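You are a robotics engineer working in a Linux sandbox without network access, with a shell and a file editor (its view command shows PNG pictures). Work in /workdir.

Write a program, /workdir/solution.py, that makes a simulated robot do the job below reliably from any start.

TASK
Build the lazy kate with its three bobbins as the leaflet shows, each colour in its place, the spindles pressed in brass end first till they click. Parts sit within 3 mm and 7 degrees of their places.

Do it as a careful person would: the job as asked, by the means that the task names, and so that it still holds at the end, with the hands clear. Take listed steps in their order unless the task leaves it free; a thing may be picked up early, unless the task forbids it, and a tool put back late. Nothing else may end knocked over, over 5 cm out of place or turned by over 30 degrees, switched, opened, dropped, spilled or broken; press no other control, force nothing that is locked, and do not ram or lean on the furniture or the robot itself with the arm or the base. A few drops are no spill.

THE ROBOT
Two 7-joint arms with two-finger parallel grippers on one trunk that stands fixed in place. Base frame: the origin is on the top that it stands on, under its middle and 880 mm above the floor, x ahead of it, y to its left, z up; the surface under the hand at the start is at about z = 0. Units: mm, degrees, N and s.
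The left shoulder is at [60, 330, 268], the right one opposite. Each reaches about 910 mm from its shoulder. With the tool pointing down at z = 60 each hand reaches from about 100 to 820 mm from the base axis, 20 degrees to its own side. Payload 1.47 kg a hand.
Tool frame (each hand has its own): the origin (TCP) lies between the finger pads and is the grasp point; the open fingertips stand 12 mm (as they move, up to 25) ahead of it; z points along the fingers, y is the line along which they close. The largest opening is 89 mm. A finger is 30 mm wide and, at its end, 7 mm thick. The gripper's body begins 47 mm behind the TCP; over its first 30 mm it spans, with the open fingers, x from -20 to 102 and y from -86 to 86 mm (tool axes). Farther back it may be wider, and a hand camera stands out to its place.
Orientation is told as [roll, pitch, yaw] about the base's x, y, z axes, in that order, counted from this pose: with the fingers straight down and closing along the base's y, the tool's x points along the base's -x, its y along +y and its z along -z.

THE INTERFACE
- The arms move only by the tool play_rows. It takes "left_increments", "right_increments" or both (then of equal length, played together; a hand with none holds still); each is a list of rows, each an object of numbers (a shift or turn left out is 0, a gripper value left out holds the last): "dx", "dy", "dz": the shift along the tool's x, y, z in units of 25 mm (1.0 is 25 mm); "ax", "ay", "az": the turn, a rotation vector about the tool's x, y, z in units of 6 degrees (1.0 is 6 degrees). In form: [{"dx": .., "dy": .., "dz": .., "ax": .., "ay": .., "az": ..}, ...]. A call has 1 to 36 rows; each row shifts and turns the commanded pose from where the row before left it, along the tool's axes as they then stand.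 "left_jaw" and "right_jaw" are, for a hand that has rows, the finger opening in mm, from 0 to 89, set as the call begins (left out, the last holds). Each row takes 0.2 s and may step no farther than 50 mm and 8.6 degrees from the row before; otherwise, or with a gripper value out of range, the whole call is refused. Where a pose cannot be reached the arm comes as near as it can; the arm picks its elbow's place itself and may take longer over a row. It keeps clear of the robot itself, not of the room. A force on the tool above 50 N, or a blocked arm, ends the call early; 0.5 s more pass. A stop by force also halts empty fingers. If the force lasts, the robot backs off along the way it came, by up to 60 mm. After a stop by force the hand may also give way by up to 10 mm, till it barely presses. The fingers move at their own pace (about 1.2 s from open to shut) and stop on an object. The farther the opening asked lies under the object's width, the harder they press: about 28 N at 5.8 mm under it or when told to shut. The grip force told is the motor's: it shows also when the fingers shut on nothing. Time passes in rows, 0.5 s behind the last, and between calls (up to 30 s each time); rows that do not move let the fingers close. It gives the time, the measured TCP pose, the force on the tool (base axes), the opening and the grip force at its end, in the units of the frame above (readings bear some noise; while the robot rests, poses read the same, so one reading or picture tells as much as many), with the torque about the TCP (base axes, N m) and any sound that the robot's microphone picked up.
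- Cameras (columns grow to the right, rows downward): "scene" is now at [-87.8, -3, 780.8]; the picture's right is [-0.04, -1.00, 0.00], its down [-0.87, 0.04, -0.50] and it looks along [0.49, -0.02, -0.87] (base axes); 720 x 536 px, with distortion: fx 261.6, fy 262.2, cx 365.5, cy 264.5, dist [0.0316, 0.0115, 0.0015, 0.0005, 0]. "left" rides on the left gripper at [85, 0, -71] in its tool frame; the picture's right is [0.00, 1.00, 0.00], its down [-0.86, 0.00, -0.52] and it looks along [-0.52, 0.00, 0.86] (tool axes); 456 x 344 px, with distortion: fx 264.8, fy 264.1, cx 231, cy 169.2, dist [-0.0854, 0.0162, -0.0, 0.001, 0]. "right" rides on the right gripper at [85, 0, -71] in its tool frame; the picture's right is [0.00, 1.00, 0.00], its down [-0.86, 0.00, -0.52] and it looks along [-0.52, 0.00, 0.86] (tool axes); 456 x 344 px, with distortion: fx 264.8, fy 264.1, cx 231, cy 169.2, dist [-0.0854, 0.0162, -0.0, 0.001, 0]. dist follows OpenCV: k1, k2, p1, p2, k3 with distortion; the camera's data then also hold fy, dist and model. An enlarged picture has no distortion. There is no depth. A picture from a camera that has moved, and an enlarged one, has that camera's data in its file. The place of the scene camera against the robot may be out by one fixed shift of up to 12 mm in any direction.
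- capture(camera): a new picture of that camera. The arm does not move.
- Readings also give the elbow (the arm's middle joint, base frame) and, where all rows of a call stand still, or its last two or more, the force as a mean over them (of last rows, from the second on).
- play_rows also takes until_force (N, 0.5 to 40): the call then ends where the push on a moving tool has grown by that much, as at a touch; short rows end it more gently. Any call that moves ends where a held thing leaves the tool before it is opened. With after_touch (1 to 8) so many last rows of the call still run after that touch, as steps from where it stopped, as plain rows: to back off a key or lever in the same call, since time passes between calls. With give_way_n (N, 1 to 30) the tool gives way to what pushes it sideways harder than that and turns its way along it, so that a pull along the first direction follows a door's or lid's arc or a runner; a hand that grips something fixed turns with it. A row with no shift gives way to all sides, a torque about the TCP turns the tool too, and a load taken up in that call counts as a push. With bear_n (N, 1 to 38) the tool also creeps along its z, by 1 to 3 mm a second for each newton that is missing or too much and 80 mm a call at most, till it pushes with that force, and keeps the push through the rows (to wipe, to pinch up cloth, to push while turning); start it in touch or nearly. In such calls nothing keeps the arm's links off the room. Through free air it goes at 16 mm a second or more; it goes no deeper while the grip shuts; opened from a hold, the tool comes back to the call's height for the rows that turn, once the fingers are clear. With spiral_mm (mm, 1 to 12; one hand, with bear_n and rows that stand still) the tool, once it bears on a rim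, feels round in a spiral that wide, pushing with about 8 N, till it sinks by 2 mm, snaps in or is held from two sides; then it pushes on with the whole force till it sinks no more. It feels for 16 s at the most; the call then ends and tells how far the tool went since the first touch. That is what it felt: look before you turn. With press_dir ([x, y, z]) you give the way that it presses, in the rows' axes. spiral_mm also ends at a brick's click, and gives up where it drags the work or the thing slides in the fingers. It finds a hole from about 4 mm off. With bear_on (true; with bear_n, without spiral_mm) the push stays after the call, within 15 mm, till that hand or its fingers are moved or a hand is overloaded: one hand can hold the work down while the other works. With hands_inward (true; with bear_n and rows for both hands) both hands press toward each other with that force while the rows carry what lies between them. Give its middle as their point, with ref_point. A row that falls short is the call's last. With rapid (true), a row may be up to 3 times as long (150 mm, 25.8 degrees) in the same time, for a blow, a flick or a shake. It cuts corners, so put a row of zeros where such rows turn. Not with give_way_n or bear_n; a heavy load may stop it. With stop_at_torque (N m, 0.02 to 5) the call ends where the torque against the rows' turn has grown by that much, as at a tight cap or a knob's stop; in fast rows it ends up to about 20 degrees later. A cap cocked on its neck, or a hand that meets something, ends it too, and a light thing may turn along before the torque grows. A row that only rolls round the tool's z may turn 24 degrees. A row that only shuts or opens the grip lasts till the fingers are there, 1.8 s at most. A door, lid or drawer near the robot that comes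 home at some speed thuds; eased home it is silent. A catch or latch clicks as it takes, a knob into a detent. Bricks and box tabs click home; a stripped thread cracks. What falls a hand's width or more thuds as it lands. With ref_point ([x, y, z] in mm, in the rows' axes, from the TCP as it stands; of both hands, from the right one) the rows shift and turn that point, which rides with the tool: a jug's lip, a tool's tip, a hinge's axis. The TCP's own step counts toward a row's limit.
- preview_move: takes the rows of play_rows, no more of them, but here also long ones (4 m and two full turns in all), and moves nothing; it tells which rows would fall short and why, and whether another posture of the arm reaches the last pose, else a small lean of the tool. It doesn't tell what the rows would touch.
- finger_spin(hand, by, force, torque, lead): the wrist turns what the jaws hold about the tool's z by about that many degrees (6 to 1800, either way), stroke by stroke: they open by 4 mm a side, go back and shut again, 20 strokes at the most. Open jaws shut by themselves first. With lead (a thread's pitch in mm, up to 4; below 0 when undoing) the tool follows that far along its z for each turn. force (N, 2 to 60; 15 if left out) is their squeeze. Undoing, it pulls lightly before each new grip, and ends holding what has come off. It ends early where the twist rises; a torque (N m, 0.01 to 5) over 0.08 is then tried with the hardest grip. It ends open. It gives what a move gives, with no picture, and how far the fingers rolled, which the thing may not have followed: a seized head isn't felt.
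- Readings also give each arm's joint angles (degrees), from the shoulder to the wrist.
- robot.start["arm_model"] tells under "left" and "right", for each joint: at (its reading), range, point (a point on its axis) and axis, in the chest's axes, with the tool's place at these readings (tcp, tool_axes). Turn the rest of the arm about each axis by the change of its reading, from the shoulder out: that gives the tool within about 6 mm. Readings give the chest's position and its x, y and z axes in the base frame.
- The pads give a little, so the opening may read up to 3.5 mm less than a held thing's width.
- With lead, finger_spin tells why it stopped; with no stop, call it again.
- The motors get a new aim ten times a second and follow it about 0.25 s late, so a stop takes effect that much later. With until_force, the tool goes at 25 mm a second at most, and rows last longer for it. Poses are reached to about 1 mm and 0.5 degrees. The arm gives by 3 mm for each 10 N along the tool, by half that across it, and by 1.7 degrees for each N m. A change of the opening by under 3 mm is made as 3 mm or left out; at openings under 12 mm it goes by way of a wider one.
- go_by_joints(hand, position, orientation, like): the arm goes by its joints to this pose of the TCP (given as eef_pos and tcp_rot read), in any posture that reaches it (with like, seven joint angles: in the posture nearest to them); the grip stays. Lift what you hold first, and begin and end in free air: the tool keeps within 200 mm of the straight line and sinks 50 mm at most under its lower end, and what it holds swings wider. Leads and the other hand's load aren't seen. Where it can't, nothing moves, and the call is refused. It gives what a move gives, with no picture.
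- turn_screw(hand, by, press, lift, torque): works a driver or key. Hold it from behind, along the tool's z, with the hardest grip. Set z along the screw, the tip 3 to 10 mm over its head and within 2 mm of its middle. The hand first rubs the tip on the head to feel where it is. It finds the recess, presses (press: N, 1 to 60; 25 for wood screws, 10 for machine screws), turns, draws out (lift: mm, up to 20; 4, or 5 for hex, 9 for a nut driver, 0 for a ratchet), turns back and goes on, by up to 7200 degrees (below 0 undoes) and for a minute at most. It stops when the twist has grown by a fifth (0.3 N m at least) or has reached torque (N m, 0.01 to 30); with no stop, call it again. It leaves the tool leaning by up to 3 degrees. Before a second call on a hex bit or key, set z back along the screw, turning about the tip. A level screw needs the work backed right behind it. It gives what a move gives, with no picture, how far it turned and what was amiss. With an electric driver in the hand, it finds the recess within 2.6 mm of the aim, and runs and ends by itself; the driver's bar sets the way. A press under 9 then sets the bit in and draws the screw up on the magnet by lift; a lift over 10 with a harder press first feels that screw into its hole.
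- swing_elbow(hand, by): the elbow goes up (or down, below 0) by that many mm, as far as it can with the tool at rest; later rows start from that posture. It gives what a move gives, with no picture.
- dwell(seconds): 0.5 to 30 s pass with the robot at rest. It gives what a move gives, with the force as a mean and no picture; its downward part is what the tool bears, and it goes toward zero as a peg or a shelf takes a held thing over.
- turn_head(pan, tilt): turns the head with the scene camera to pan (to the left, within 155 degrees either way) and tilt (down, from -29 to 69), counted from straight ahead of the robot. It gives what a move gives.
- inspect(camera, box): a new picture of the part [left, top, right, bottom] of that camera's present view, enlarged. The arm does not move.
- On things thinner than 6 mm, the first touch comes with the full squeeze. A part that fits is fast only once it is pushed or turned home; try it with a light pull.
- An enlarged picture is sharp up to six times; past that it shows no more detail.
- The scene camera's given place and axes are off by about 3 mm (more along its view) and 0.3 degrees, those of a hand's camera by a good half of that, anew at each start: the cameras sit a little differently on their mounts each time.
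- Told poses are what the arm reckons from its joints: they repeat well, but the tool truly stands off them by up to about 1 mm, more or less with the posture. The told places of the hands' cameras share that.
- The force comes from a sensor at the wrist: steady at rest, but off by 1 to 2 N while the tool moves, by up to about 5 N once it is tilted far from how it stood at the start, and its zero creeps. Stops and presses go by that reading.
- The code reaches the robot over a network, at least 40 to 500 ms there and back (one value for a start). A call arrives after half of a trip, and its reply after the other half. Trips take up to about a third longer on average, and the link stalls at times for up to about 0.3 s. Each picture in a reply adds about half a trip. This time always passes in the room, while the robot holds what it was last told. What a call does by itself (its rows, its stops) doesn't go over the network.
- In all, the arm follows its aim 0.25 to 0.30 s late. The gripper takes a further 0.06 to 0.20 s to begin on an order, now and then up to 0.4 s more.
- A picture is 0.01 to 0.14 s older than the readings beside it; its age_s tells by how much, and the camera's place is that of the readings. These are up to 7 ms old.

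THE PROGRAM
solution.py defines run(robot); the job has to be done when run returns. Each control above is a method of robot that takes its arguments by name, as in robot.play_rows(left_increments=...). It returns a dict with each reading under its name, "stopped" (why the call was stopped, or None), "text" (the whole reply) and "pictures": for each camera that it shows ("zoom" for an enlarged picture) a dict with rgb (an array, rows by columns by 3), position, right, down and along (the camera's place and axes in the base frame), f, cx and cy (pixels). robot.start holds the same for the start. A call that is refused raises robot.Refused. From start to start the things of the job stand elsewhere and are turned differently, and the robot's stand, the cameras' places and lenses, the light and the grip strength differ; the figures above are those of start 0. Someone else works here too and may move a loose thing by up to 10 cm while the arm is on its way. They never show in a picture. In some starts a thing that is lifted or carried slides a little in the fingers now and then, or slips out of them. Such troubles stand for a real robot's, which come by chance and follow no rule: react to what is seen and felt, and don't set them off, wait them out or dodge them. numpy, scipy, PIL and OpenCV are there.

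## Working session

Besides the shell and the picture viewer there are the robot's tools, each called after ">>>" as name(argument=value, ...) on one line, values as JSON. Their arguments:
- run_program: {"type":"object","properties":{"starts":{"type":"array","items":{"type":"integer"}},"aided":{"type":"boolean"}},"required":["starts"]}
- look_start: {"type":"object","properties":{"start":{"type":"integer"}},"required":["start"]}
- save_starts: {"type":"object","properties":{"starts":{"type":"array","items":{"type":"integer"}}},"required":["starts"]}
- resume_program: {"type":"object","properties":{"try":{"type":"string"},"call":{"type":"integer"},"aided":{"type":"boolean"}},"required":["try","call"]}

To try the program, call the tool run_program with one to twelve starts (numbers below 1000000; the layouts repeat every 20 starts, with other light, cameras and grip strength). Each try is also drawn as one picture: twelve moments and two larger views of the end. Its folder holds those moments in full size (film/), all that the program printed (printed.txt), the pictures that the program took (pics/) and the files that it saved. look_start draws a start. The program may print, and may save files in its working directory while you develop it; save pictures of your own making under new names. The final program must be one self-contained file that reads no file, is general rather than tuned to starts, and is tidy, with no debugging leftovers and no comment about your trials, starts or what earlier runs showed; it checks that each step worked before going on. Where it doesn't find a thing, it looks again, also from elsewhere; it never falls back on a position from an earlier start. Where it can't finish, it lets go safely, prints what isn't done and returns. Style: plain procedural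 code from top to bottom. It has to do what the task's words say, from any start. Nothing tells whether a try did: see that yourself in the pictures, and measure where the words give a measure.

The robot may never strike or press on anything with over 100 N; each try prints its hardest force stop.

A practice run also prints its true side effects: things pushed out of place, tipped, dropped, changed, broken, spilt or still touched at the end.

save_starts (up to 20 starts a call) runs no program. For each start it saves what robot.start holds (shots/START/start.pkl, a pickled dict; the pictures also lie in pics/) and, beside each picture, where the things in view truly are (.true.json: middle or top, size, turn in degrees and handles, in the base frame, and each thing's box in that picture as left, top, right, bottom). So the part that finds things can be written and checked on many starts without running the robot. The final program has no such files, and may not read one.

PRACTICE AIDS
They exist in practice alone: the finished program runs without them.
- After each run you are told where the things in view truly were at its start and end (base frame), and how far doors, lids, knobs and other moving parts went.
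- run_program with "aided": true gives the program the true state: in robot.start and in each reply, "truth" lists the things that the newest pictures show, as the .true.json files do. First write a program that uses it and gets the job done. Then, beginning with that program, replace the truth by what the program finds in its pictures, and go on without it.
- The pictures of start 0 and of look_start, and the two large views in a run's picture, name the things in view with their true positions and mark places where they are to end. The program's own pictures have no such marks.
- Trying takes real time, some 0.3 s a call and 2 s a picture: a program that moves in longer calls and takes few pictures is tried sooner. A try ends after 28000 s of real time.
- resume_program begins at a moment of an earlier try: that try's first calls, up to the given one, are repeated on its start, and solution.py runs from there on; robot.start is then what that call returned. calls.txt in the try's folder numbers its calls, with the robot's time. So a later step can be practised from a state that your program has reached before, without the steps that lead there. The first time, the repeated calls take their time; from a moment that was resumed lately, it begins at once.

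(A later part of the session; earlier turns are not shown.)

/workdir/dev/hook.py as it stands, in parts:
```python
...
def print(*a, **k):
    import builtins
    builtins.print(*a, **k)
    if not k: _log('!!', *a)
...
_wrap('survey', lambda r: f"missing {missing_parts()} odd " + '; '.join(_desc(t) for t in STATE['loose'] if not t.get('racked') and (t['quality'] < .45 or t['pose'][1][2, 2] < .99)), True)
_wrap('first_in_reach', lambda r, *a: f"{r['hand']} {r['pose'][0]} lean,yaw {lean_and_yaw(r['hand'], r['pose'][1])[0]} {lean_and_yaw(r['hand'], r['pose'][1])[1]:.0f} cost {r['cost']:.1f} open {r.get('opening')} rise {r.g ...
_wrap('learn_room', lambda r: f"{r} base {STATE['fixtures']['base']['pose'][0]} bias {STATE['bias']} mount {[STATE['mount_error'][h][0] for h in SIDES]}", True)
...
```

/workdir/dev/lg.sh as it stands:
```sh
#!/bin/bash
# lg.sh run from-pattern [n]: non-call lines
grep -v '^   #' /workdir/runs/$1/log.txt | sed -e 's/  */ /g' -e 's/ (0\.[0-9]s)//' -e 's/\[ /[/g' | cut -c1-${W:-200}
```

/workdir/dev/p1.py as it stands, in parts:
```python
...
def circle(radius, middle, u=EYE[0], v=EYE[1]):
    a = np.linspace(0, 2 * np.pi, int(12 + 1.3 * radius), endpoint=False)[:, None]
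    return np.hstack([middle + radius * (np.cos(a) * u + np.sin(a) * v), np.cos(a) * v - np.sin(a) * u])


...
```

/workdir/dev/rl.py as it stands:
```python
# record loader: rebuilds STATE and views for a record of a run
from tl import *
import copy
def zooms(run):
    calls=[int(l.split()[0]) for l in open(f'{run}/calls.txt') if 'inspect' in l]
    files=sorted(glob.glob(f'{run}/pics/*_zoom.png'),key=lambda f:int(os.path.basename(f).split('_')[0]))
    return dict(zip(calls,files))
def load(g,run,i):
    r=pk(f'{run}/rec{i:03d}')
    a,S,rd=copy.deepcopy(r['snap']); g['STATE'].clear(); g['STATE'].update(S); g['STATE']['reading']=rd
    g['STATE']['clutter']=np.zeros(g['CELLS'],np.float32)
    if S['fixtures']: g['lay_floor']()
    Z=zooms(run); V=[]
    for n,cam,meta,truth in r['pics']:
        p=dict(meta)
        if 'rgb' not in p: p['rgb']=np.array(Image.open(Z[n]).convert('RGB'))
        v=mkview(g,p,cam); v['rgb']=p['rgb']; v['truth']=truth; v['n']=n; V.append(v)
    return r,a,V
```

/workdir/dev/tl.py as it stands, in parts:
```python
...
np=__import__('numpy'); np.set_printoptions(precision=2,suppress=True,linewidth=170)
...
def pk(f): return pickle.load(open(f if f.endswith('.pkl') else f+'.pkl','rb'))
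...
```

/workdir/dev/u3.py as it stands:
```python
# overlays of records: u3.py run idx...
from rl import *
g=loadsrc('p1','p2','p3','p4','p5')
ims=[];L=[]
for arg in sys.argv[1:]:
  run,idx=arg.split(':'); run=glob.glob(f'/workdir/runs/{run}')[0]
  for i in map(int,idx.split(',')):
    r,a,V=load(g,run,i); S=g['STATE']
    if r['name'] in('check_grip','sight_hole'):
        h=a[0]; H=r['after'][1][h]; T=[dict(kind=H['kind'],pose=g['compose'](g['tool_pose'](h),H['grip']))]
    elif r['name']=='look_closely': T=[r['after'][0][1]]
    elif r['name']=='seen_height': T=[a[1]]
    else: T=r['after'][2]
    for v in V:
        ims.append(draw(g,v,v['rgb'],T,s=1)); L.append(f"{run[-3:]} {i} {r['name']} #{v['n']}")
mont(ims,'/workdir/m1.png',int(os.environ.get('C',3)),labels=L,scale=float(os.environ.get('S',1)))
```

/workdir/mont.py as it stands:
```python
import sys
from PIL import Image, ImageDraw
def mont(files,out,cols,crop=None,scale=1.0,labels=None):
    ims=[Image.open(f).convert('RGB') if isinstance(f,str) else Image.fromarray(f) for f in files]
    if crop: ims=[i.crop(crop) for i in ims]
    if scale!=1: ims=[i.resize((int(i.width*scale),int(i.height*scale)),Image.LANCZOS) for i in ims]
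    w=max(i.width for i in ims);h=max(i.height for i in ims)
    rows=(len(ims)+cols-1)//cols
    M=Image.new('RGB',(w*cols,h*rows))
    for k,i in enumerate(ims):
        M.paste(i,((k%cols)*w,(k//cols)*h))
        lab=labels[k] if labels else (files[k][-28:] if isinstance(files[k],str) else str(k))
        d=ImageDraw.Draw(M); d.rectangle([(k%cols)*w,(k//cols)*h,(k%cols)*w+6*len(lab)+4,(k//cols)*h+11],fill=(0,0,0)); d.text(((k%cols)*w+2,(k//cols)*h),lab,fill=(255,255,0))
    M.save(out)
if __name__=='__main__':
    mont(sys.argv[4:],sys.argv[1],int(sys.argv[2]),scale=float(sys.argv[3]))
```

```bash
cd /workdir && W=190 dev/lg.sh 018_start135 | sed -n '/JOB pulley/,/JOB knob/p' | grep -v "^first_in.*rise None"  | sed -e 's/lean,yaw//' -e 's/open None//' -e 's/tilt 0.0 q=0.00//' | cut -c1-170
```

```text
=== JOB pulley teal [265.2 50.2 54. ] t=227.7 wall=639
look_closely[26] #155: pulley teal [364.1 218.8 20. ] tilt 0.0 q=0.54 | err [0.1 0.8 0. ] true tilt 0
first_in_reach[27] #160: left [266.4 50. 132.5]  [0. -0. 0.] 60 cost 31.9  rise 63.80000305175781
check_grip[27] #162: pulley teal [267. 49.5 196. ] tilt 0.4 q=0.49 | err [0. 0.5 1. ] true tilt 0 grip [0.3 0.1 14.1] up [0.4 0. ]
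check_grip[28] #165: pulley teal [266.2 49.9 183.4] tilt 0.1 q=0.50 | err [0.2 0.9 0.4] true tilt 0 grip [0.3 0.1 14.1] up [0.4 0. ]
check_grip[29] #167: pulley teal [266.1 50.3 196.2] tilt 0.2 q=0.48 | err [0.1 1.3 0.2] true tilt 0 grip [-0.1 0.3 14.3] up [0.4 0.1]
check_grip[30] #170: pulley teal [265.2 50.7 157.4] tilt 0.1 q=0.45 | err [0.2 1.7 0.4] true tilt 0 grip [-0.1 0.3 14.3] up [0.4 0.1]
seen_height[31] #173: 1.2926112864396444 pulley teal [265.2 50.2 54. ]  | err [0.2 -0.8 0. ] true tilt 0
=== JOB pulley orange [265.1 -34.8 54. ] t=260.5 wall=749
look_closely[32] #176: pulley orange [343. 368.8 20. ] tilt 0.0 q=0.54 | err [-0. 0.8 0. ] true tilt 0
first_in_reach[33] #181: left [263.9 -34.9 132.5]  [0.3 0.1 -0. ] 60 cost 34.3  rise 63.61278533935547
check_grip[33] #183: pulley orange [264.2 -35.2 196.5] tilt 0.3 q=0.46 | err [0.2 0.8 0.5] true tilt 0 grip [-1.2 0.1 14.7] up [0.2 0.5]
check_grip[34] #186: pulley orange [265.6 -35.3 183.8] tilt 0.4 q=0.46 | err [0.6 0.7 0.8] true tilt 1 grip [-1.2 0.1 14.7] up [0.2 0.5]
check_grip[35] #188: pulley orange [265.5 -35.7 196.2] tilt 0.4 q=0.46 | err [0.5 1.3 0.2] true tilt 1 grip [-1.1 0.2 14.4] up [0.3 0.4]
check_grip[36] #191: pulley orange [264.8 -34.9 157.4] tilt 0.4 q=0.43 | err [-0.2 1.1 0.4] true tilt 1 grip [-0.7 0.1 14.7] up [0.1 0.5]
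seen_height[37] #194: 1.6968995700916594 pulley orange [265.1 -34.8 54. ]  | err [0.1 -0.8 0. ] true tilt 0
=== JOB pulley purple [265.1 -119.8 54. ] t=292.3 wall=835
look_closely[38] #197: pulley purple [274.3 245. 20. ] tilt 0.0 q=0.58 | err [0.3 1. 0. ] true tilt 0
first_in_reach[39] #202: left [265.6 -120.6 132.5]  [0. -0.1 0. ] 60 cost 39.5  rise 64.10624694824219
check_grip[39] #204: pulley purple [264.5 -121.2 196.4] tilt 0.2 q=0.48 | err [-0.5 0.8 0.4] true tilt 0 grip [-0.5 0.3 14.4] up [0.1 -0.3]
check_grip[40] #207: pulley purple [264.6 -120.2 183.4] tilt 0.3 q=0.48 | err [-0.4 0.8 0.4] true tilt 0 grip [-0.5 0.3 14.4] up [0.1 -0.3]
check_grip[41] #209: pulley purple [264.2 -120.4 197.4] tilt 0.0 q=0.49 | err [0.2 0.6 1.4] true tilt 0 grip [-0.7 0.5 14.2] up [0.1 -0.2]
check_grip[42] #212: pulley purple [265.1 -120.4 183.3] tilt 0.1 q=0.48 | err [0.1 0.6 1.3] true tilt 0 grip [-0.4 0.1 14.2] up [0.2 -0.1]
check_grip[43] #214: pulley purple [265. -120.7 196.6] tilt 0.1 q=0.47 | err [-0. 1.3 0.6] true tilt 0 grip [-0.6 0.3 14.4] up [0. -0.3]
check_grip[44] #217: pulley purple [264.7 -119.4 157. ] tilt 0.4 q=0.44 | err [-0.3 0.6 1. ] true tilt 0 grip [-0.6 0.3 14.4] up [0. -0.3]
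seen_height[45] #220: 2.659466754652726 pulley purple [265.1 -119.8 54. ]  | err [0.1 -0.8 0. ] true tilt 0
=== JOB core teal [265.2 50.2 97. ] t=327.7 wall=949
look_closely[46] #223: core teal [408.6 138.6 52. ] tilt 0.0 q=0.65 | err [0.6 0.6 0. ] true tilt 0
first_in_reach[47] #228: left [266.4 48.5 132.5]  [-0.2 -0.1 0. ] 60 cost 0.5  rise 1.0246734619140625
check_grip[47] #230: core teal [269.2 50.4 224.7] tilt 1.6 q=0.60 | err [1.2 3.4 -2.3] true tilt 0 grip [-3.3 0.2 36.4] up [-1.1 0. ]
check_grip[48] #233: core teal [266.2 50.5 213.4] tilt 0.2 q=0.63 | err [1.2 3.5 -2.6] true tilt 1 grip [-3.7 0.6 36.8] up [-1. -0.]
check_grip[49] #235: core teal [266.3 49.7 228.8] tilt 0.2 q=0.61 | err [1.3 3.7 -2.2] true tilt 1 grip [-3.5 0.2 36. ] up [-1. 0.1]
check_grip[50] #238: core teal [265.5 49.7 214. ] tilt 0.4 q=0.61 | err [1.5 3.7 -2. ] true tilt 2 grip [-3.8 0.4 36.5] up [-0.4 -0. ]
check_grip[51] #240: core teal [265.5 50. 228.1] tilt 0.8 q=0.62 | err [1.5 4. -1.9] true tilt 2 grip [-3.6 0.4 36.7] up [-0.4 -0.1]
check_grip[52] #243: core teal [265.3 50.7 212.9] tilt 0.3 q=0.62 | err [1.3 3.7 -2.1] true tilt 2 grip [-3.6 0.4 36.7] up [-0.4 -0.1]
check_grip[53] #245: core teal [264.9 50.2 228.6] tilt 0.3 q=0.61 | err [1.9 3.2 -2.4] true tilt 2 grip [-3.4 -0. 36.5] up [-0.4 -0.1]
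check_grip[54] #248: core teal [264.7 50.6 213.3] tilt 0.3 q=0.62 | err [0.7 3.6 -1.7] true tilt 2 grip [-3.6 0.5 36.3] up [-0.3 0. ]
check_grip[55] #250: core teal [264.3 50.5 228.3] tilt 0.3 q=0.61 | err [1.3 3.5 -1.7] true tilt 2 grip [-3.6 0.3 36.2] up [-0.3 0. ]
check_grip[56] #253: core teal [266.3 50. 214. ] tilt 0.3 q=0.61 | err [1.3 3. -2. ] true tilt 1 grip [-3.6 0.3 36.2] up [-0.3 0. ]
check_grip[57] #255: core teal [266.4 50.3 227.7] tilt 0.2 q=0.61 | err [1.4 3.3 -2.3] true tilt 1 grip [-3.8 0.5 36.7] up [-0.2 -0.1]
check_grip[58] #258: core teal [264.9 50.8 212.8] tilt 0.6 q=0.60 | err [0.9 3.8 -2.2] true tilt 2 grip [-3.8 0.5 36.7] up [-0.2 -0.1]
check_grip[59] #260: core teal [264. 50.6 228.1] tilt 0.5 q=0.60 | err [1. 3.6 -1.9] true tilt 2 grip [-3.8 0.2 36.2] up [-0.2 -0.1]
check_grip[60] #263: core teal [264.8 51.2 212.9] tilt 0.1 q=0.62 | err [1.8 3.2 -2.1] true tilt 1 grip [-3.8 0.5 36.5] up [-0.2 -0. ]
check_grip[61] #265: core teal [264.1 51.3 227.7] tilt 0.2 q=0.60 | err [1.1 3.3 -2.3] true tilt 1 grip [-3.6 0.4 36.6] up [-0.2 -0. ]
check_grip[62] #268: core teal [264.8 49.3 213.8] tilt 0.2 q=0.61 | err [0.8 3.3 -2.2] true tilt 2 grip [-3.6 0.4 36.6] up [-0.2 -0. ]
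check_grip[63] #270: core teal [264.9 49.1 228.2] tilt 0.7 q=0.59 | err [0.9 3.1 -2.8] true tilt 2 grip [-3.9 0.4 36.5] up [0.7 0. ]
check_grip[64] #273: core teal [263.5 48.2 215.5] tilt 0.1 q=0.60 | err [1.5 3.2 -2.5] true tilt 2 grip [-3.9 0.4 36.5] up [0.7 0. ]
check_grip[65] #275: core teal [263.3 48.2 228.4] tilt 0.3 q=0.60 | err [1.3 3.2 -2.6] true tilt 2 grip [-4. 0.6 36.6] up [1. -0.]
check_grip[66] #278: core teal [264.7 53.4 105. ] tilt 1.0 q=0.42 | err [1.7 3.4 -3. ] true tilt 1 grip [-4.2 0. 37.3] up [0.1 -0.1]
seen_height[67] #281: -1.1767156203711409 core teal [265.2 50.2 97. ]  | err [2.2 0.2 0. ] true tilt 0
=== JOB core orange [265.1 -34.8 97. ] t=393.0 wall=1250
look_closely[68] #284: core orange [249.6 137.3 52. ] tilt 0.0 q=0.68 | err [-0.4 0.3 0. ] true tilt 0
first_in_reach[69] #289: left [263.4 -34.9 133.7]  [0. -0. 0.] 60 cost 3.5  rise 0.0
check_grip[69] #291: core orange [263.3 -35.7 228.4] tilt 1.0 q=0.55 | err [0.3 1.3 -0.6] true tilt 0 grip [-1.5 0.6 37.5] up [-0.7 0.2]
check_grip[70] #295: core orange [265.8 -34.6 214.3] tilt 0.4 q=0.56 | err [0.8 2.4 -0.7] true tilt 1 grip [-2.1 0.2 37.5] up [-0.6 -0. ]
check_grip[71] #297: core orange [265.9 -35. 228.1] tilt 0.3 q=0.56 | err [0.9 2. -0.9] true tilt 1 grip [-1.9 0.1 38.1] up [-0.7 0.1]
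check_grip[72] #300: core orange [264.6 -34.7 187.6] tilt 0.2 q=0.56 | err [0.6 1.3 -0.4] true tilt 1 grip [-2. 0.4 37.6] up [-0.5 -0.3]
seen_height[73] #303: -0.21635121705995175 core orange [265.1 -34.8 97. ]  | err [1.1 0.2 0. ] true tilt 0
=== JOB core purple [265.1 -119.8 97. ] t=422.7 wall=1339
look_closely[74] #306: core purple [412.1 319.4 52. ] tilt 0.0 q=0.63 | err [0.1 0.4 0. ] true tilt 0
first_in_reach[75] #311: left [264.4 -119.8 132.9]  [0.1 -0.1 0. ] 60 cost 7.2  rise 0.0
check_grip[75] #313: core purple [266. -119. 226.1] tilt 1.1 q=0.56 | err [1. 2. -0.9] true tilt 1 grip [-2.3 0.1 36.9] up [-1. 0.6]
check_grip[76] #316: core purple [265.9 -120.4 213.7] tilt 0.1 q=0.57 | err [0.9 2.6 -1.3] true tilt 2 grip [-2.3 0.1 36.9] up [-1. 0.6]
check_grip[77] #318: core purple [265.2 -120.5 229.1] tilt 0.8 q=0.58 | err [0.2 2.5 -0.9] true tilt 2 grip [-2.2 0.3 37.3] up [-0.4 0.1]
check_grip[78] #321: core purple [265.4 -118. 97.2] tilt 0.2 q=0.34 | err [0.4 2. -0.8] true tilt 1 grip [-2.2 0.3 37.3] up [-0.4 0.1]
seen_height[79] #324: 0.30412416788888663 core purple [265.1 -119.8 97. ]  | err [0.1 0.2 0. ] true tilt 0
=== JOB disc teal [265.2 50.2 137.5] t=458.9 wall=1476
look_closely[80] #329: disc teal [324.3 -406.1 17.5] tilt 0.0 q=0.50 | err [0.3 -1.1 -0.5] true tilt 0
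!! the fingers didn't get the disc
survey[81] #337 (1.0s): missing [] odd knob [536.5 108.4 11.4] tilt 90.0 q=0.70 | err [0.5 0.4 0.4] true tilt 89
look_closely[82] #342: disc teal [310.7 -350.3 17.5] tilt 0.0 q=0.52 | err [0.7 -1.3 -0.5] true tilt 0
first_in_reach[83] #347: right [264.5 50.2 154.8]  [0. 0.1 -0. ] -60 cost 3.0  rise 0.0
check_grip[83] #349: disc teal [265. 50. 195.2] tilt 2.7 q=0.52 | err [0. -1. 0.2] true tilt 0 grip [-0.9 0.1 17.4] up [3.1 -0.3]
check_grip[84] #352: disc teal [264.7 49.4 148.8] tilt 0.3 q=0.41 | err [0.7 -1.6 -0.2] true tilt 3 grip [-0.9 0.1 17.4] up [3.1 -0.3]
seen_height[85] #355: 0.35350848908763055 disc teal [265.2 50.2 137.5]  | err [2.2 0.2 0.5] true tilt 0
=== JOB disc orange [265.1 -34.8 137.5] t=511.5 wall=1618
look_closely[86] #358: disc orange [410.5 -401.8 17.5] tilt 0.0 q=0.49 | err [-0.5 -0.8 -0.5] true tilt 0
look_closely[87] #361: disc orange [411.2 -401.5 17.5] tilt 0.0 q=0.47 | err [0.2 -0.5 -0.5] true tilt 0
first_in_reach[88] #366: right [265.2 -34.7 154. ]  [0.1 0.1 -0. ] -60 cost 0.4  rise 0.0
check_grip[88] #368: disc orange [266. -35.3 193.5] tilt 2.7 q=0.50 | err [0. -0.3 -0.5] true tilt 0 grip [-0.7 0.1 17. ] up [3. 0.1]
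check_grip[89] #371: disc orange [265.2 -34.9 149.2] tilt 0.3 q=0.40 | err [0.2 -0.9 -0.8] true tilt 3 grip [-0.7 0.1 17. ] up [3. 0.1]
seen_height[90] #374: 1.2587487261037325 disc orange [265.1 -34.8 137.5]  | err [1.1 -0.8 0.5] true tilt 0
=== JOB disc purple [265.1 -119.8 137.5] t=543.3 wall=1725
look_closely[91] #377: disc purple [355.3 -225.5 17.5] tilt 0.0 q=0.50 | err [0.3 -0.5 -0.5] true tilt 0
first_in_reach[92] #382: right [265.4 -119.4 154.5]  [0. 0.1 -0. ] -60 cost 0.0  rise 0.0
check_grip[92] #384: disc purple [266.4 -118.7 193.7] tilt 2.3 q=0.50 | err [0.4 -0.7 -0.3] true tilt 0 grip [-0.4 0.2 17.1] up [2.6 -0.1]
check_grip[93] #387: disc purple [265.5 -120. 148.7] tilt 0.1 q=0.40 | err [0.5 -1. -0.3] true tilt 2 grip [-0.4 0.2 17.1] up [2.6 -0.1]
seen_height[94] #390: 0.6420655825405674 disc purple [265.1 -119.8 137.5]  | err [0.1 0.2 0.5] true tilt 0
=== JOB bar None [265.1 -34.8 155. ] t=568.1 wall=1795
look_closely[95] #393: bar [434.9 -14.9 17. ] tilt 0.0 q=0.65 | err [-0.1 0.1 0. ] true tilt 0
first_in_reach[96] #398: right [265.4 -34.2 175.3]  [0.2 0.2 -0. ] -90 cost 0.8  rise 0.0
check_grip[96] #400: bar [265.8 -34.5 193.5] tilt 0.2 q=0.56 | err [-0.2 -0.5 0.5] true tilt 0 grip [-1.4 0.1 20. ] up [-0. -0.2]
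check_grip[97] #404: bar [264.7 -34.5 182.6] tilt 0.2 q=0.56 | err [-0.3 -0.5 0.6] true tilt 0 grip [-1.4 0.1 20. ] up [-0. -0.2]
check_grip[98] #406: bar [264.7 -34.3 192.7] tilt 0.5 q=0.56 | err [-0.3 -0.3 0.7] true tilt 0 grip [-1.2 0. 19.8] up [-0.3 -0.2]
check_grip[99] #411: bar [265. -34.6 182.8] tilt 0.3 q=0.56 | err [0. -0.6 0.8] true tilt 0 grip [-1.2 0. 19.8] up [-0.3 -0.2]
check_grip[100] #413: bar [265.8 -35. 192.1] tilt 0.0 q=0.56 | err [-0.2 -0. 0.1] true tilt 0 grip [-1.2 0.2 20.2] up [-0.5 -0.2]
check_grip[101] #416: bar [264.9 -35. 181.7] tilt 0.3 q=0.56 | err [-0.1 -1. -0.3] true tilt 0 grip [-1.2 0.2 20.2] up [-0.5 -0.2]
check_grip[102] #418: bar [264.8 -35. 193.3] tilt 0.2 q=0.57 | err [-0.2 0. 0.3] true tilt 0 grip [-1.1 -0. 20. ] up [-1. -0.4]
check_grip[103] #421: bar [265.2 -35. 182.5] tilt 0.0 q=0.54 | err [0.2 -0. 0.5] true tilt 0 grip [-1.1 -0. 20. ] up [-1. -0.4]
check_grip[104] #423: bar [266. -35.9 192.8] tilt 0.5 q=0.54 | err [-0. -0.9 -0.2] true tilt 0 grip [-1.3 0.4 20.3] up [-1.7 -0.4]
check_grip[105] #426: bar [266.7 -34.1 183.1] tilt 0.1 q=0.56 | err [0.7 -0.1 0.1] true tilt 0 grip [-1.3 0.4 20.3] up [-1.7 -0.4]
check_grip[106] #428: bar [266.2 -35.2 193. ] tilt 0.3 q=0.54 | err [0.2 -0.2 0. ] true tilt 0 grip [-1.1 0. 20. ] up [-1.9 -0.4]
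check_grip[107] #432: bar [264.4 -34.8 155.3] tilt 0.2 q=0.51 | err [0.4 -0.8 0.3] true tilt 0 grip [-1.1 0. 20. ] up [-1.9 -0.4]
seen_height[108] #435: 0.36498515250542596 bar [265.1 -34.8 155. ]  | err [1.1 -0.8 0. ] true tilt 0
=== JOB knob None [265.2 50.2 173.5] t=615.7 wall=1974
```

```bash
cd /workdir/dev && W=190 ./lg.sh 018_start135 | sed -n '/JOB knob/,$p' | sed -e 's/lean,yaw//' | awk '!/^check_grip/ || (c++%9==0)' | cut -c1-175 | head -44; python3 u3.py 018*135:27,47,69,83,96,109,110,111,67
```

```text
=== JOB knob None [265.2 50.2 173.5] t=615.7 wall=1974
first_in_reach[109] #436: right [297.9 -212.9 37.9]  [0. -0. 0.] -110 cost -14.4 open 40 rise None
look_closely[109] #438: knob [296.5 -213.7 25.5] tilt 0.0 q=0.65 | err [-0.5 -1.7 -0.5] true tilt 0
first_in_reach[110] #439: right [296.5 -213.7 37.9]  [0. -0. 0.] -110 cost -14.8 open 40 rise None
first_in_reach[110] #443: right [266.2 49.1 186.7]  [-0.2 -0.2 0. ] -60 cost 3.9 open None rise 0.0
check_grip[110] #445: knob [262.9 54.5 205.7] tilt 2.5 q=0.42 | err [-1.1 3.5 4.7] true tilt 0 grip [6. 0.4 9. ] up [2.1 0.5]
check_grip[119] #468: knob [266.4 50.1 195.8] tilt 0.2 q=0.49 | err [-1.6 3.1 3.8] true tilt 1 grip [6.1 0.5 8.5] up [-1.2 1. ]
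check_grip[128] #491: knob [263.5 48.1 206. ] tilt 0.1 q=0.50 | err [-1.5 3.1 4. ] true tilt 1 grip [6.2 0.4 8.7] up [-1.4 0.7]
!! the knob doesn't go in
put_down[134] #506: None
survey[134] #512: missing [] odd knob [536.5 108.4 11.4] tilt 90.0 q=0.70 | err [0.5 0.4 0.4] true tilt 89
first_in_reach[135] #515: left [538.1 112.9 31.4]  [-1.9 -14. 0. ] 38 cost 28.2 open 40 rise None
look_closely[135] #517: knob [532.4 105.9 14.9] tilt 15.6 q=0.59 | err [-3.6 -2.1 3.9] true tilt 89
first_in_reach[136] #518: left [532.8 105.4 27.2]  [0.9 2.5 -0. ] 70 cost -8.9 open 40 rise None
look_closely[136] #520: knob [533.6 104.9 14.3] tilt 6.9 q=0.57 | err [-2.4 -3.1 3.3] true tilt 89
first_in_reach[137] #521: left [533.3 104.8 26.7]  [-0.6 -1. 0. ] 60 cost -13.7 open 40 rise None
first_in_reach[137] #525: left [266.7 51.5 188. ]  [-5.9 3.6 0. ] 60 cost 1.1 open None rise 2.2667236328125
check_grip[140] #536: knob [264.9 50.3 193.4] tilt 0.3 q=0.38 | err [-3.1 -2.7 4.4] true tilt 70 grip [1.6 0.9 12. ] up [21.6 -5.1]
check_grip[149] #558: knob [263.5 50. 203.4] tilt 1.0 q=0.36 | err [-2.5 -2. 3.4] true tilt 72 grip [1.4 0.9 11.4] up [21.6 -5.3]
check_grip[158] #581: knob [267. 48.6 192.3] tilt 0.7 q=0.39 | err [-2. -2.4 3.3] true tilt 78 grip [-0.7 0.2 9.7] up [23. 0.3]
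!! the knob doesn't go in
put_down[161] #588: None
survey[161] #594: missing [] odd knob [239.8 224.3 23.4] tilt 90.0 q=0.65 | err [-1.2 -0.7 0.4] true tilt 89
first_in_reach[162] #597: left [239. 223. 42.1]  [25.9 -15.2 0. ] 60 cost 19.9 open 40 rise None
look_closely[162] #599: knob [240.5 224.3 24.1] tilt 100.2 q=0.46 | err [-0.5 -0.7 1.1] true tilt 89
first_in_reach[163] #600: left [239.8 223. 42.1]  [26. -14.9 0. ] 60 cost 16.7 open 40 rise None
first_in_reach[163] #604: left [269.3 67.3 170.4]  [-69. 12.1 0. ] 80 cost 7.0 open None rise 0.0
check_grip[169] #622: knob [264.1 50.6 206.2] tilt 1.0 q=0.47 | err [-0.9 1.6 4.2] true tilt 7 grip [10.1 0.6 13.1] up [53.3 0.6]
check_grip[178] #645: knob [264.4 44.4 190.8] tilt 0.4 q=0.48 | err [-0.6 -2.6 -1.2] true tilt 2 grip [8.1 0.6 18.2] up [53.1 1.3]
!! the knob doesn't go in
put_down[187] #667: None
survey[187] #673: missing [] odd knob [232. 258.7 23.4] tilt 90.0 q=0.65 | err [-1. -0.3 0.4] true tilt 89
first_in_reach[188] #676: left [234. 262.2 40.1]  [8.7 -5. 0. ] 60 cost 19.1 open 40 rise None
look_closely[188] #678: knob [231.2 256.2 26.6] tilt 10.4 q=0.48 | err [-1.8 -2.8 3.6] true tilt 89
first_in_reach[189] #679: left [231.5 255.4 39. ]  [2.5 2.5 -0. ] 46 cost -7.0 open 40 rise None
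look_closely[189] #682: knob [234.2 259.4 23.4] tilt 90.0 q=0.64 | err [1.2 0.4 0.4] true tilt 89
first_in_reach[190] #684: left [234.8 260.5 41.5]  [17.5 -9.6 0. ] 61 cost 12.7 open 40 rise None
look_closely[190] #686: knob [233. 258.6 24.1] tilt 101.1 q=0.46 | err [0. -0.4 1.1] true tilt 89
first_in_reach[191] #687: left [233.6 259.7 41.5]  [17.3 -10. 0. ] 60 cost 16.3 open 40 rise None
first_in_reach[191] #691: left [266.2 67.1 169.2]  [-81. -0.2 0. ] 90 cost 6.1 open None rise 0.0
check_grip[191] #693: knob [264.3 52.3 203.5] tilt 5.3 q=0.40 | err [-0.7 3.3 3.5] true tilt 12 grip [8.1 0.7 12.9] up [55.5 0. ]
check_grip[200] #716: knob [265.8 50.2 195.8] tilt 0.5 q=0.43 | err [-0.2 2.2 3.8] true tilt 1 grip [8.8 0.4 13.1] up [53.5 0.4]
check_grip[209] #738: knob [263.9 48.7 206.5] tilt 0.5 q=0.45 | err [-0.1 3.7 5.5] true tilt 3 grip [10.3 0.5 11.9] up [54.5 -0.7]
!! the knob doesn't go in
```

View /workdir/m1.png

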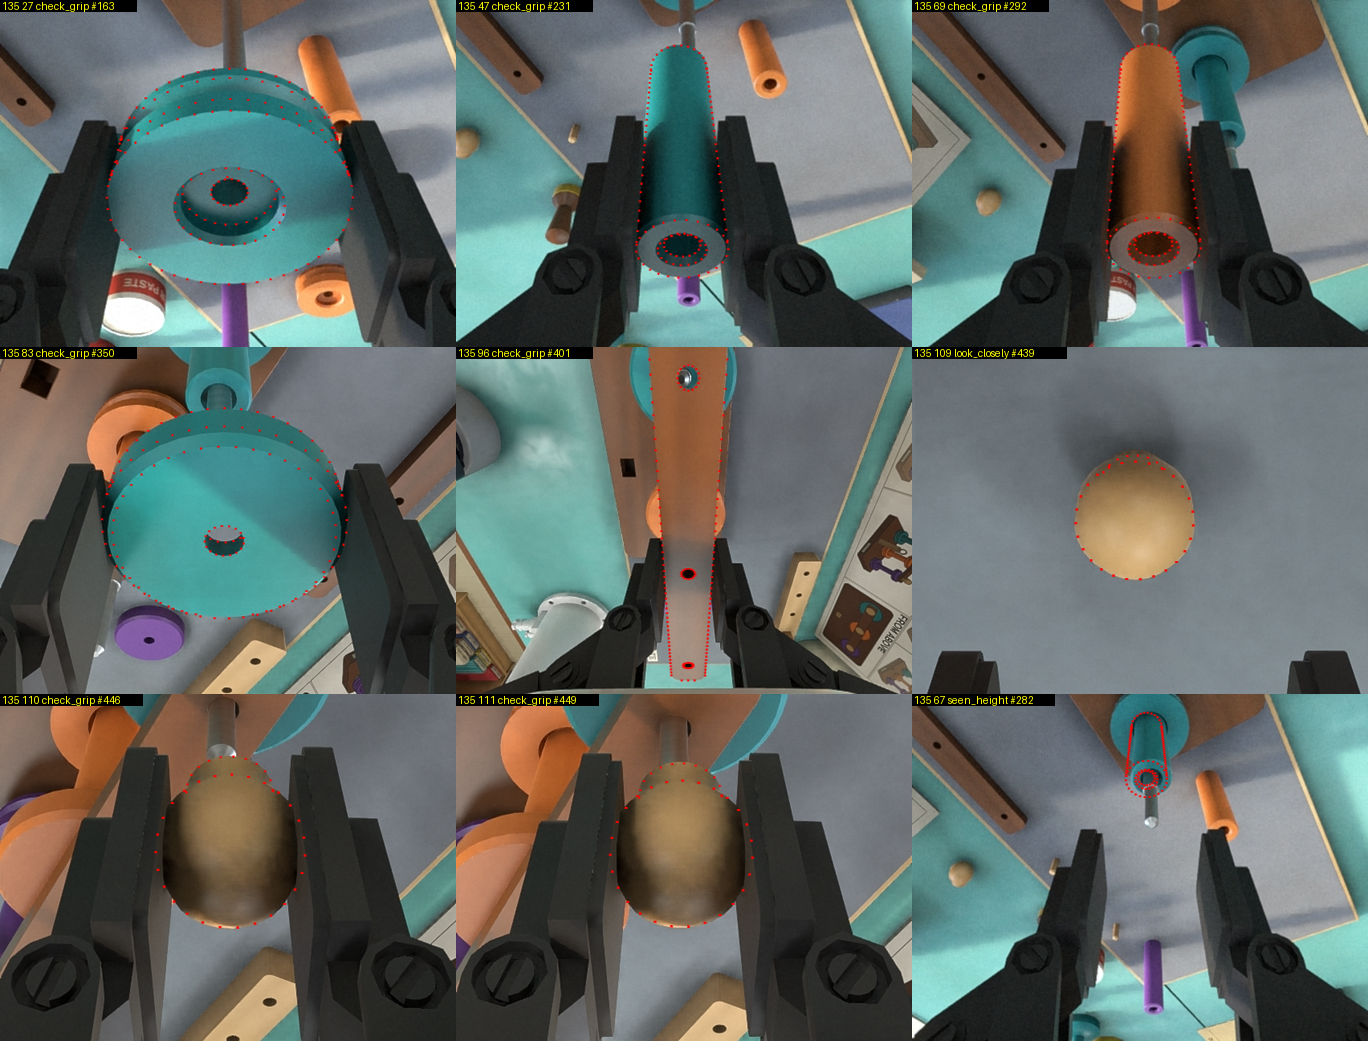

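```bash
cd /workdir && grep -h heard runs/018*/log.txt | grep -o 'heard.*' | sort | uniq -c; sed -n '/check_grip.27/,/check_grip.30/p' runs/018_start135/log.txt | cut -c1-130 | grep '#1.. t='; sed -n '/check_grip.96/,/check_grip.99/p' runs/018_start135/log.txt | cut -c1-130 | grep '#4.. t='; ls runs/016_start0/*.pkl; python3 -c "
import json,glob
f=glob.glob('shots/15/pics/*scene*.true.json')[0]
d=json.load(open(f)); d=d if isinstance(d,list) else d.get('things',d)
for o in d:
  if 'knob' in o['name']: print(o)
"; cd dev; C=3 python3 u3.py 018*135:135,162,189,163,191,188
```

```text
     12 heard: snap
      2 heard: thud
   #164 t=250.5 l n=1 p=[266.7  49.9 205.1] r=[-0.1, 0.4, 60.0] F=[0.5, 0.1, 0.3] w=55.6 
   #165 t=251.8 l n=15 g p=[266.5  50.2 197.5] r=[-0.1, 0.4, 60.0] F=[0.0, 0.6, 0.4] w=55.6 stopped in row 4 (left hand): the forc
   #167 t=253.5 l n=2 p=[266.4  50.2 210.5] r=[-0.1, 0.4, 60.0] F=[0.5, -0.1, 0.1] w=55.6 
   #169 t=254.8 l n=1 p=[265.4  49.9 206. ] r=[-0.1, 0.4, 60.0] F=[0.4, -0.2, 0.3] w=55.6 
   #170 t=257.3 l n=15 g p=[265.5  50.5 171.7] r=[0.1, 0.3, 60.0] F=[0.0, 0.6, 1.1] w=55.6 stopped in row 9 (left hand): the force
   #402 t=586.5 r n=1 p=[265.8 -32.  207.5] r=[-0.2, 0.2, -90.0] F=[0.3, 0.3, 0.7] w=24.0 
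   #403 t=587.5 r n=1 p=[265.5 -33.7 207.6] r=[-0.2, 0.2, -90.1] F=[0.3, 0.3, 0.6] w=24.0 
   #404 t=588.8 r n=7 g p=[264.7 -33.2 202.6] r=[-0.2, 0.2, -90.0] F=[-0.1, -0.4, 2.1] w=24.0 stopped in row 3 (right hand): the f
   #406 t=590.1 r n=2 p=[264.8 -33.2 212.5] r=[-0.2, 0.2, -90.1] F=[0.3, -0.2, 0.4] w=24.0 
   #408 t=591.3 r n=1 p=[266.1 -33.9 207.6] r=[-0.2, -0.3, -90.1] F=[0.1, 0.2, 1.0] w=24.0 
   #409 t=592.2 r n=1 p=[264.7 -33.3 207.6] r=[-0.2, -0.3, -89.6] F=[0.3, 0.3, 0.6] w=24.0 
   #410 t=593.0 r n=1 p=[264.8 -34.  207. ] r=[-0.2, -0.3, -90.1] F=[0.2, 0.4, 0.7] w=24.0 
   #411 t=594.4 r n=7 g p=[265.1 -33.4 202.6] r=[-0.2, 0.0, -89.9] F=[0.2, -0.2, 1.8] w=24.0 stopped in row 3 (right hand): the fo
runs/016_start0/disc_side.pkl
runs/016_start0/disc_under.pkl
runs/016_start0/knob_side.pkl
runs/016_start0/knob_under.pkl
runs/016_start0/pad_side.pkl
runs/016_start0/pad_under.pkl
runs/016_start0/post_side.pkl
runs/016_start0/post_under.pkl
runs/016_start0/pulley_side.pkl
runs/016_start0/pulley_under.pkl
{'name': 'spindle knob', 'centre': [536.0, 108.0, 11.0], 'size': [24.0, 24.0, 27.0], 'yaw': 123.0, 'tilt': 89, 'foot_top_z': [-5.0, 27.0], 'box': [305, 216, 315, 225]}
{'name': 'spindle knob', 'centre': [197.0, -227.0, 26.0], 'size': [24.0, 24.0, 27.0], 'yaw': 41.0, 'tilt': 0, 'foot_top_z': [12.0, 39.0], 'box': [438, 308, 449, 319]}
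{'name': 'spindle knob', 'centre': [297.0, -212.0, 26.0], 'size': [24.0, 24.0, 27.0], 'yaw': 86.0, 'tilt': 0, 'foot_top_z': [12.0, 39.0], 'box': [425, 274, 434, 284]}
```

View /workdir/m1.png

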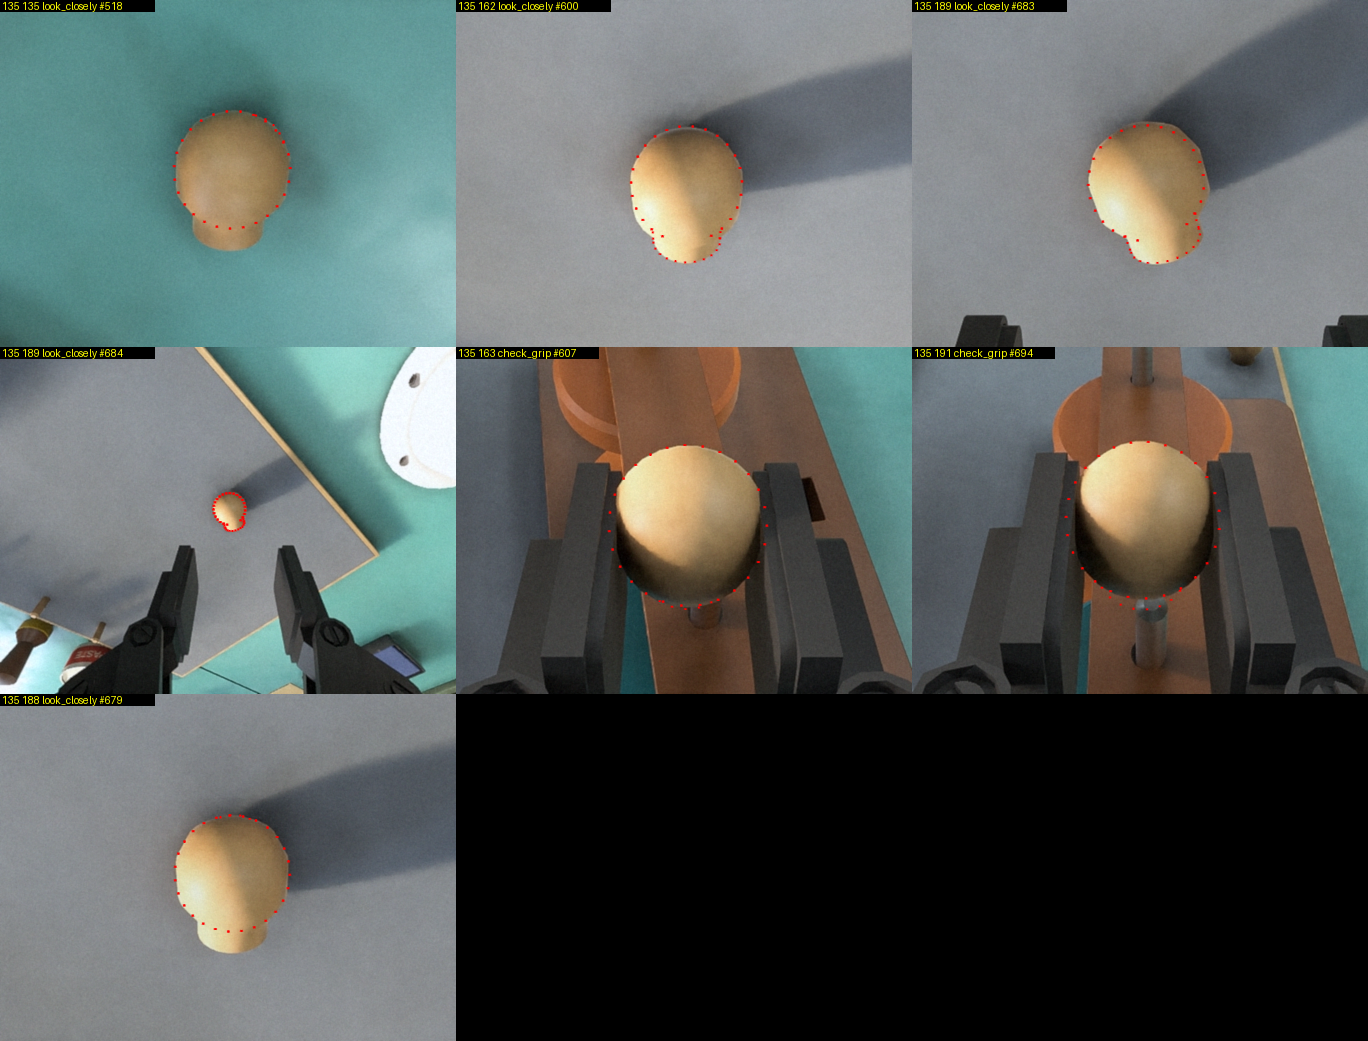

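```bash
cd /workdir/dev && cat > u4.py <<'E'
from tl import *
ims=[]
for n in ('knob_side','knob_under','pad_side'):
    d=pk('/workdir/runs/016_start0/'+n); print({k:(v if not hasattr(v,'shape') or v.size<10 else v.shape) for k,v in d.items() if k!='state' and k!='truth'} if 'rgb' in d else d.keys())
    ims.append(d['rgb'])
mont(ims,'/workdir/m1.png',2,scale=1.6)
E
python3 u4.py
```

```text
dict_keys(['pic', 'state', 'truth'])Traceback (most recent call last):
  File "/workdir/dev/u4.py", line 5, in <module>
    ims.append(d['rgb'])
               ~^^^^^^^
KeyError: 'rgb'
```

View /workdir/m1.png

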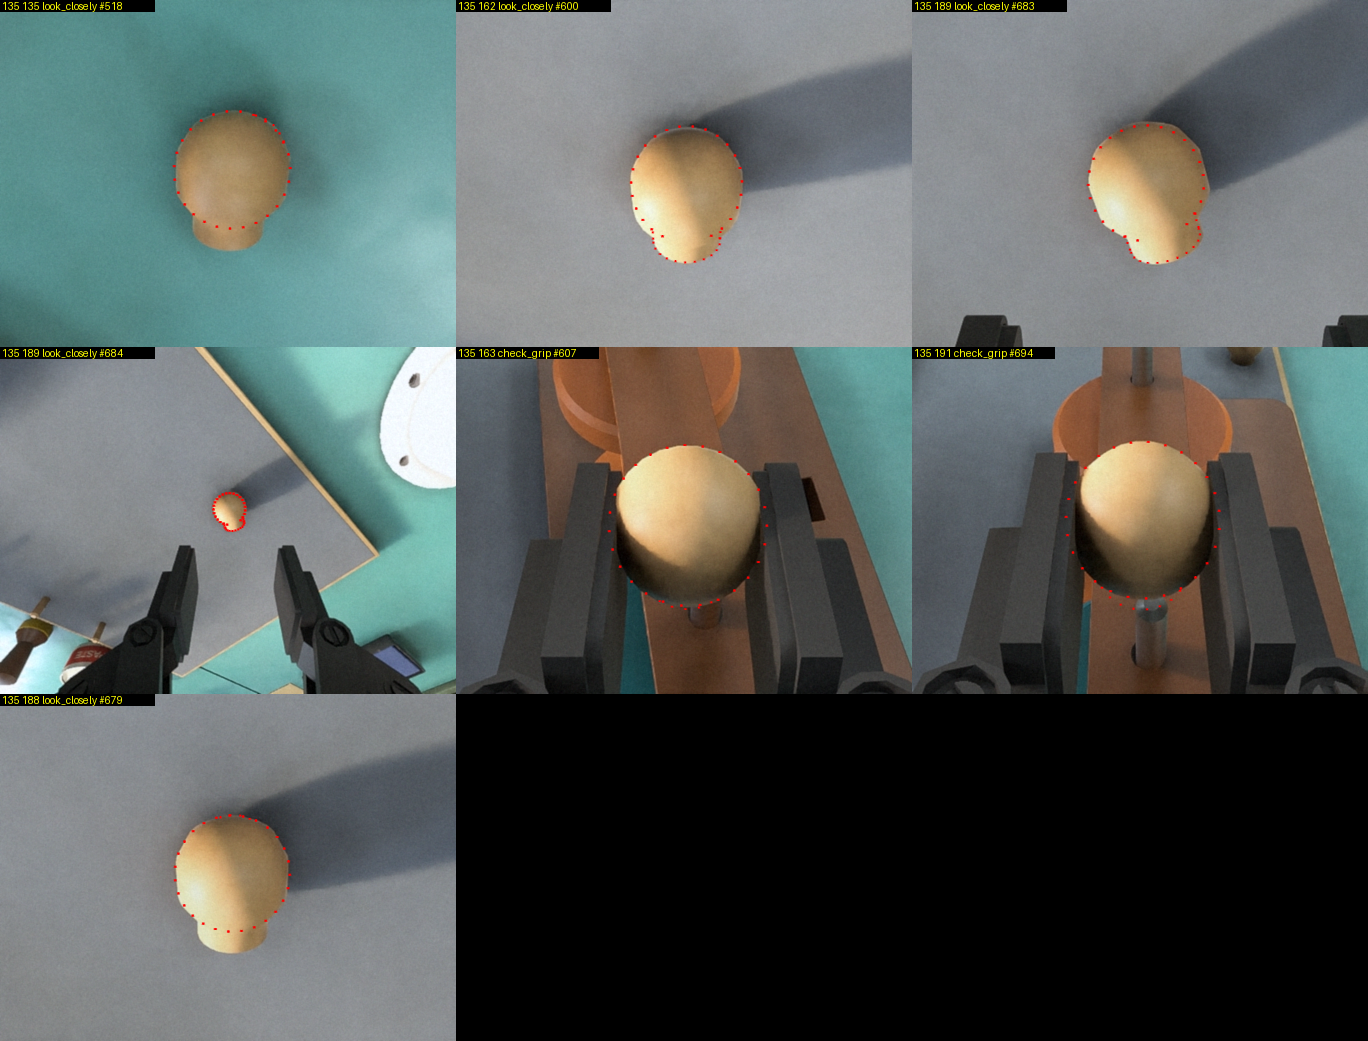

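```bash
cd /workdir/dev && cat > u4.py <<'E'
from tl import *
ims=[]
for n in ('knob_side','knob_under'):
    d=pk('/workdir/runs/016_start0/'+n); p=d['pic']; print({k:v for k,v in p.items() if k!='rgb'}, {k:v for k,v in d['state'].items() if 'eef' in k or 'rot' in k}, [ (o['centre'],o['tilt']) for o in d['truth'] if 'knob' in o['name']])
    ims.append(p['rgb'])
mont(ims,'/workdir/m1.png',2,scale=1.6)
E
python3 u4.py
```

```text
{'position': array([315.6, 160.4, 341.4]), 'right': array([ 0.  ,  0.17, -0.98]), 'down': array([0.86, 0.51, 0.09]), 'along': array([ 0.52, -0.84, -0.15]), 'f': 726.9, 'cx': 279.4, 'cy': 517.4, 'age_s': 0.098} {'left_eef_pos': [400.2, 90.2, 329.9], 'left_tcp_rot': [-80.0, -0.2, -0.1], 'right_eef_pos': [330.6, -60.2, 330.6], 'right_tcp_rot': [0.4, -9.9, -90.2]} [([347.0, 130.0, 26.0], 0), ([191.0, 121.0, 26.0], 0), ([330.0, -62.0, 317.0], 10)]
{'position': array([315.5, 160.3, 341.4]), 'right': array([ 0.  ,  0.17, -0.98]), 'down': array([0.86, 0.51, 0.09]), 'along': array([ 0.52, -0.84, -0.15]), 'f': 674.6, 'cx': 284.0, 'cy': 488.1, 'age_s': 0.107} {'left_eef_pos': [400.3, 90.0, 329.9], 'left_tcp_rot': [-80.1, -0.2, -0.2], 'right_eef_pos': [329.5, -59.9, 329.7], 'right_tcp_rot': [-0.3, 49.8, -90.4]} [([347.0, 130.0, 26.0], 0), ([191.0, 121.0, 26.0], 0), ([330.0, -50.0, 322.0], 50)]
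```

View /workdir/m1.png

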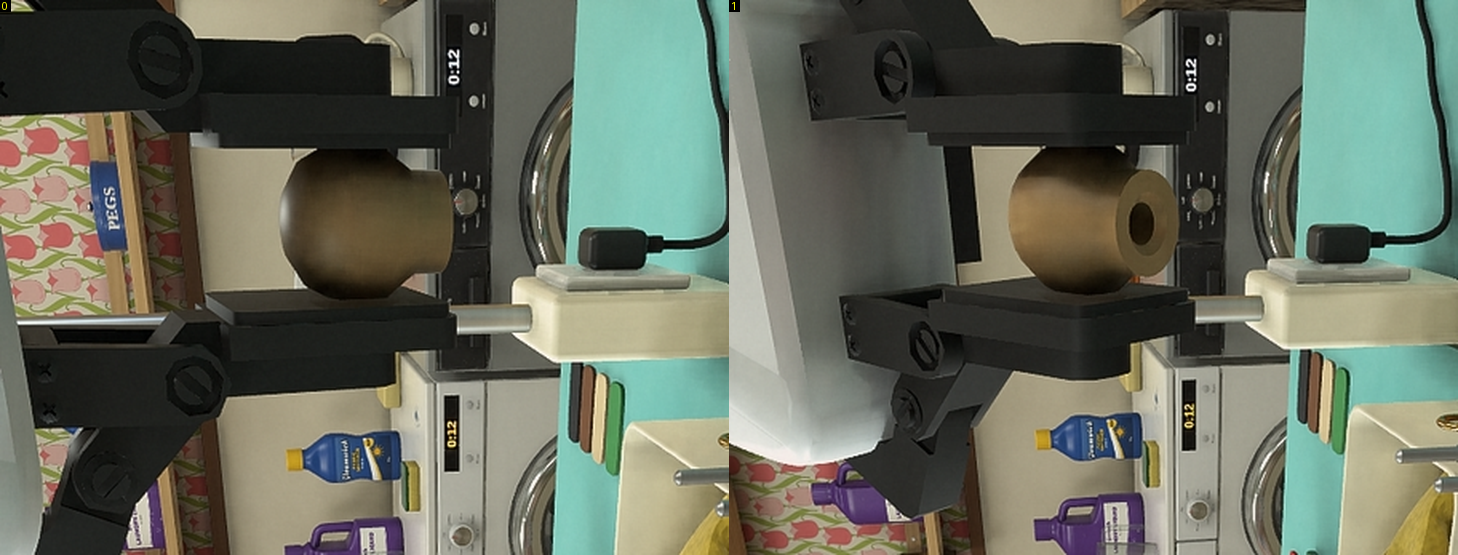

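```bash
cd /workdir/dev && cat > u4.py <<'E'
from tl import *
import cv2
ims=[]
for n,c in (('knob_side',(228,138)),('knob_under',(228,138))):
    d=pk('/workdir/runs/016_start0/'+n); p=d['pic']
    s=6; im=cv2.resize(p['rgb'][c[1]-65:c[1]+65,c[0]-65:c[0]+65],None,fx=s,fy=s,interpolation=cv2.INTER_CUBIC)
    im=(255*(im/255.)**.55).astype(np.uint8)
    for k in range(0,780,60):
        for j in range(0,780,60): cv2.circle(im,(k,j),1,(255,0,0),-1)
    ims.append(im)
mont(ims,'/workdir/m1.png',2)
E
python3 u4.py
```

```text
(no output)
```

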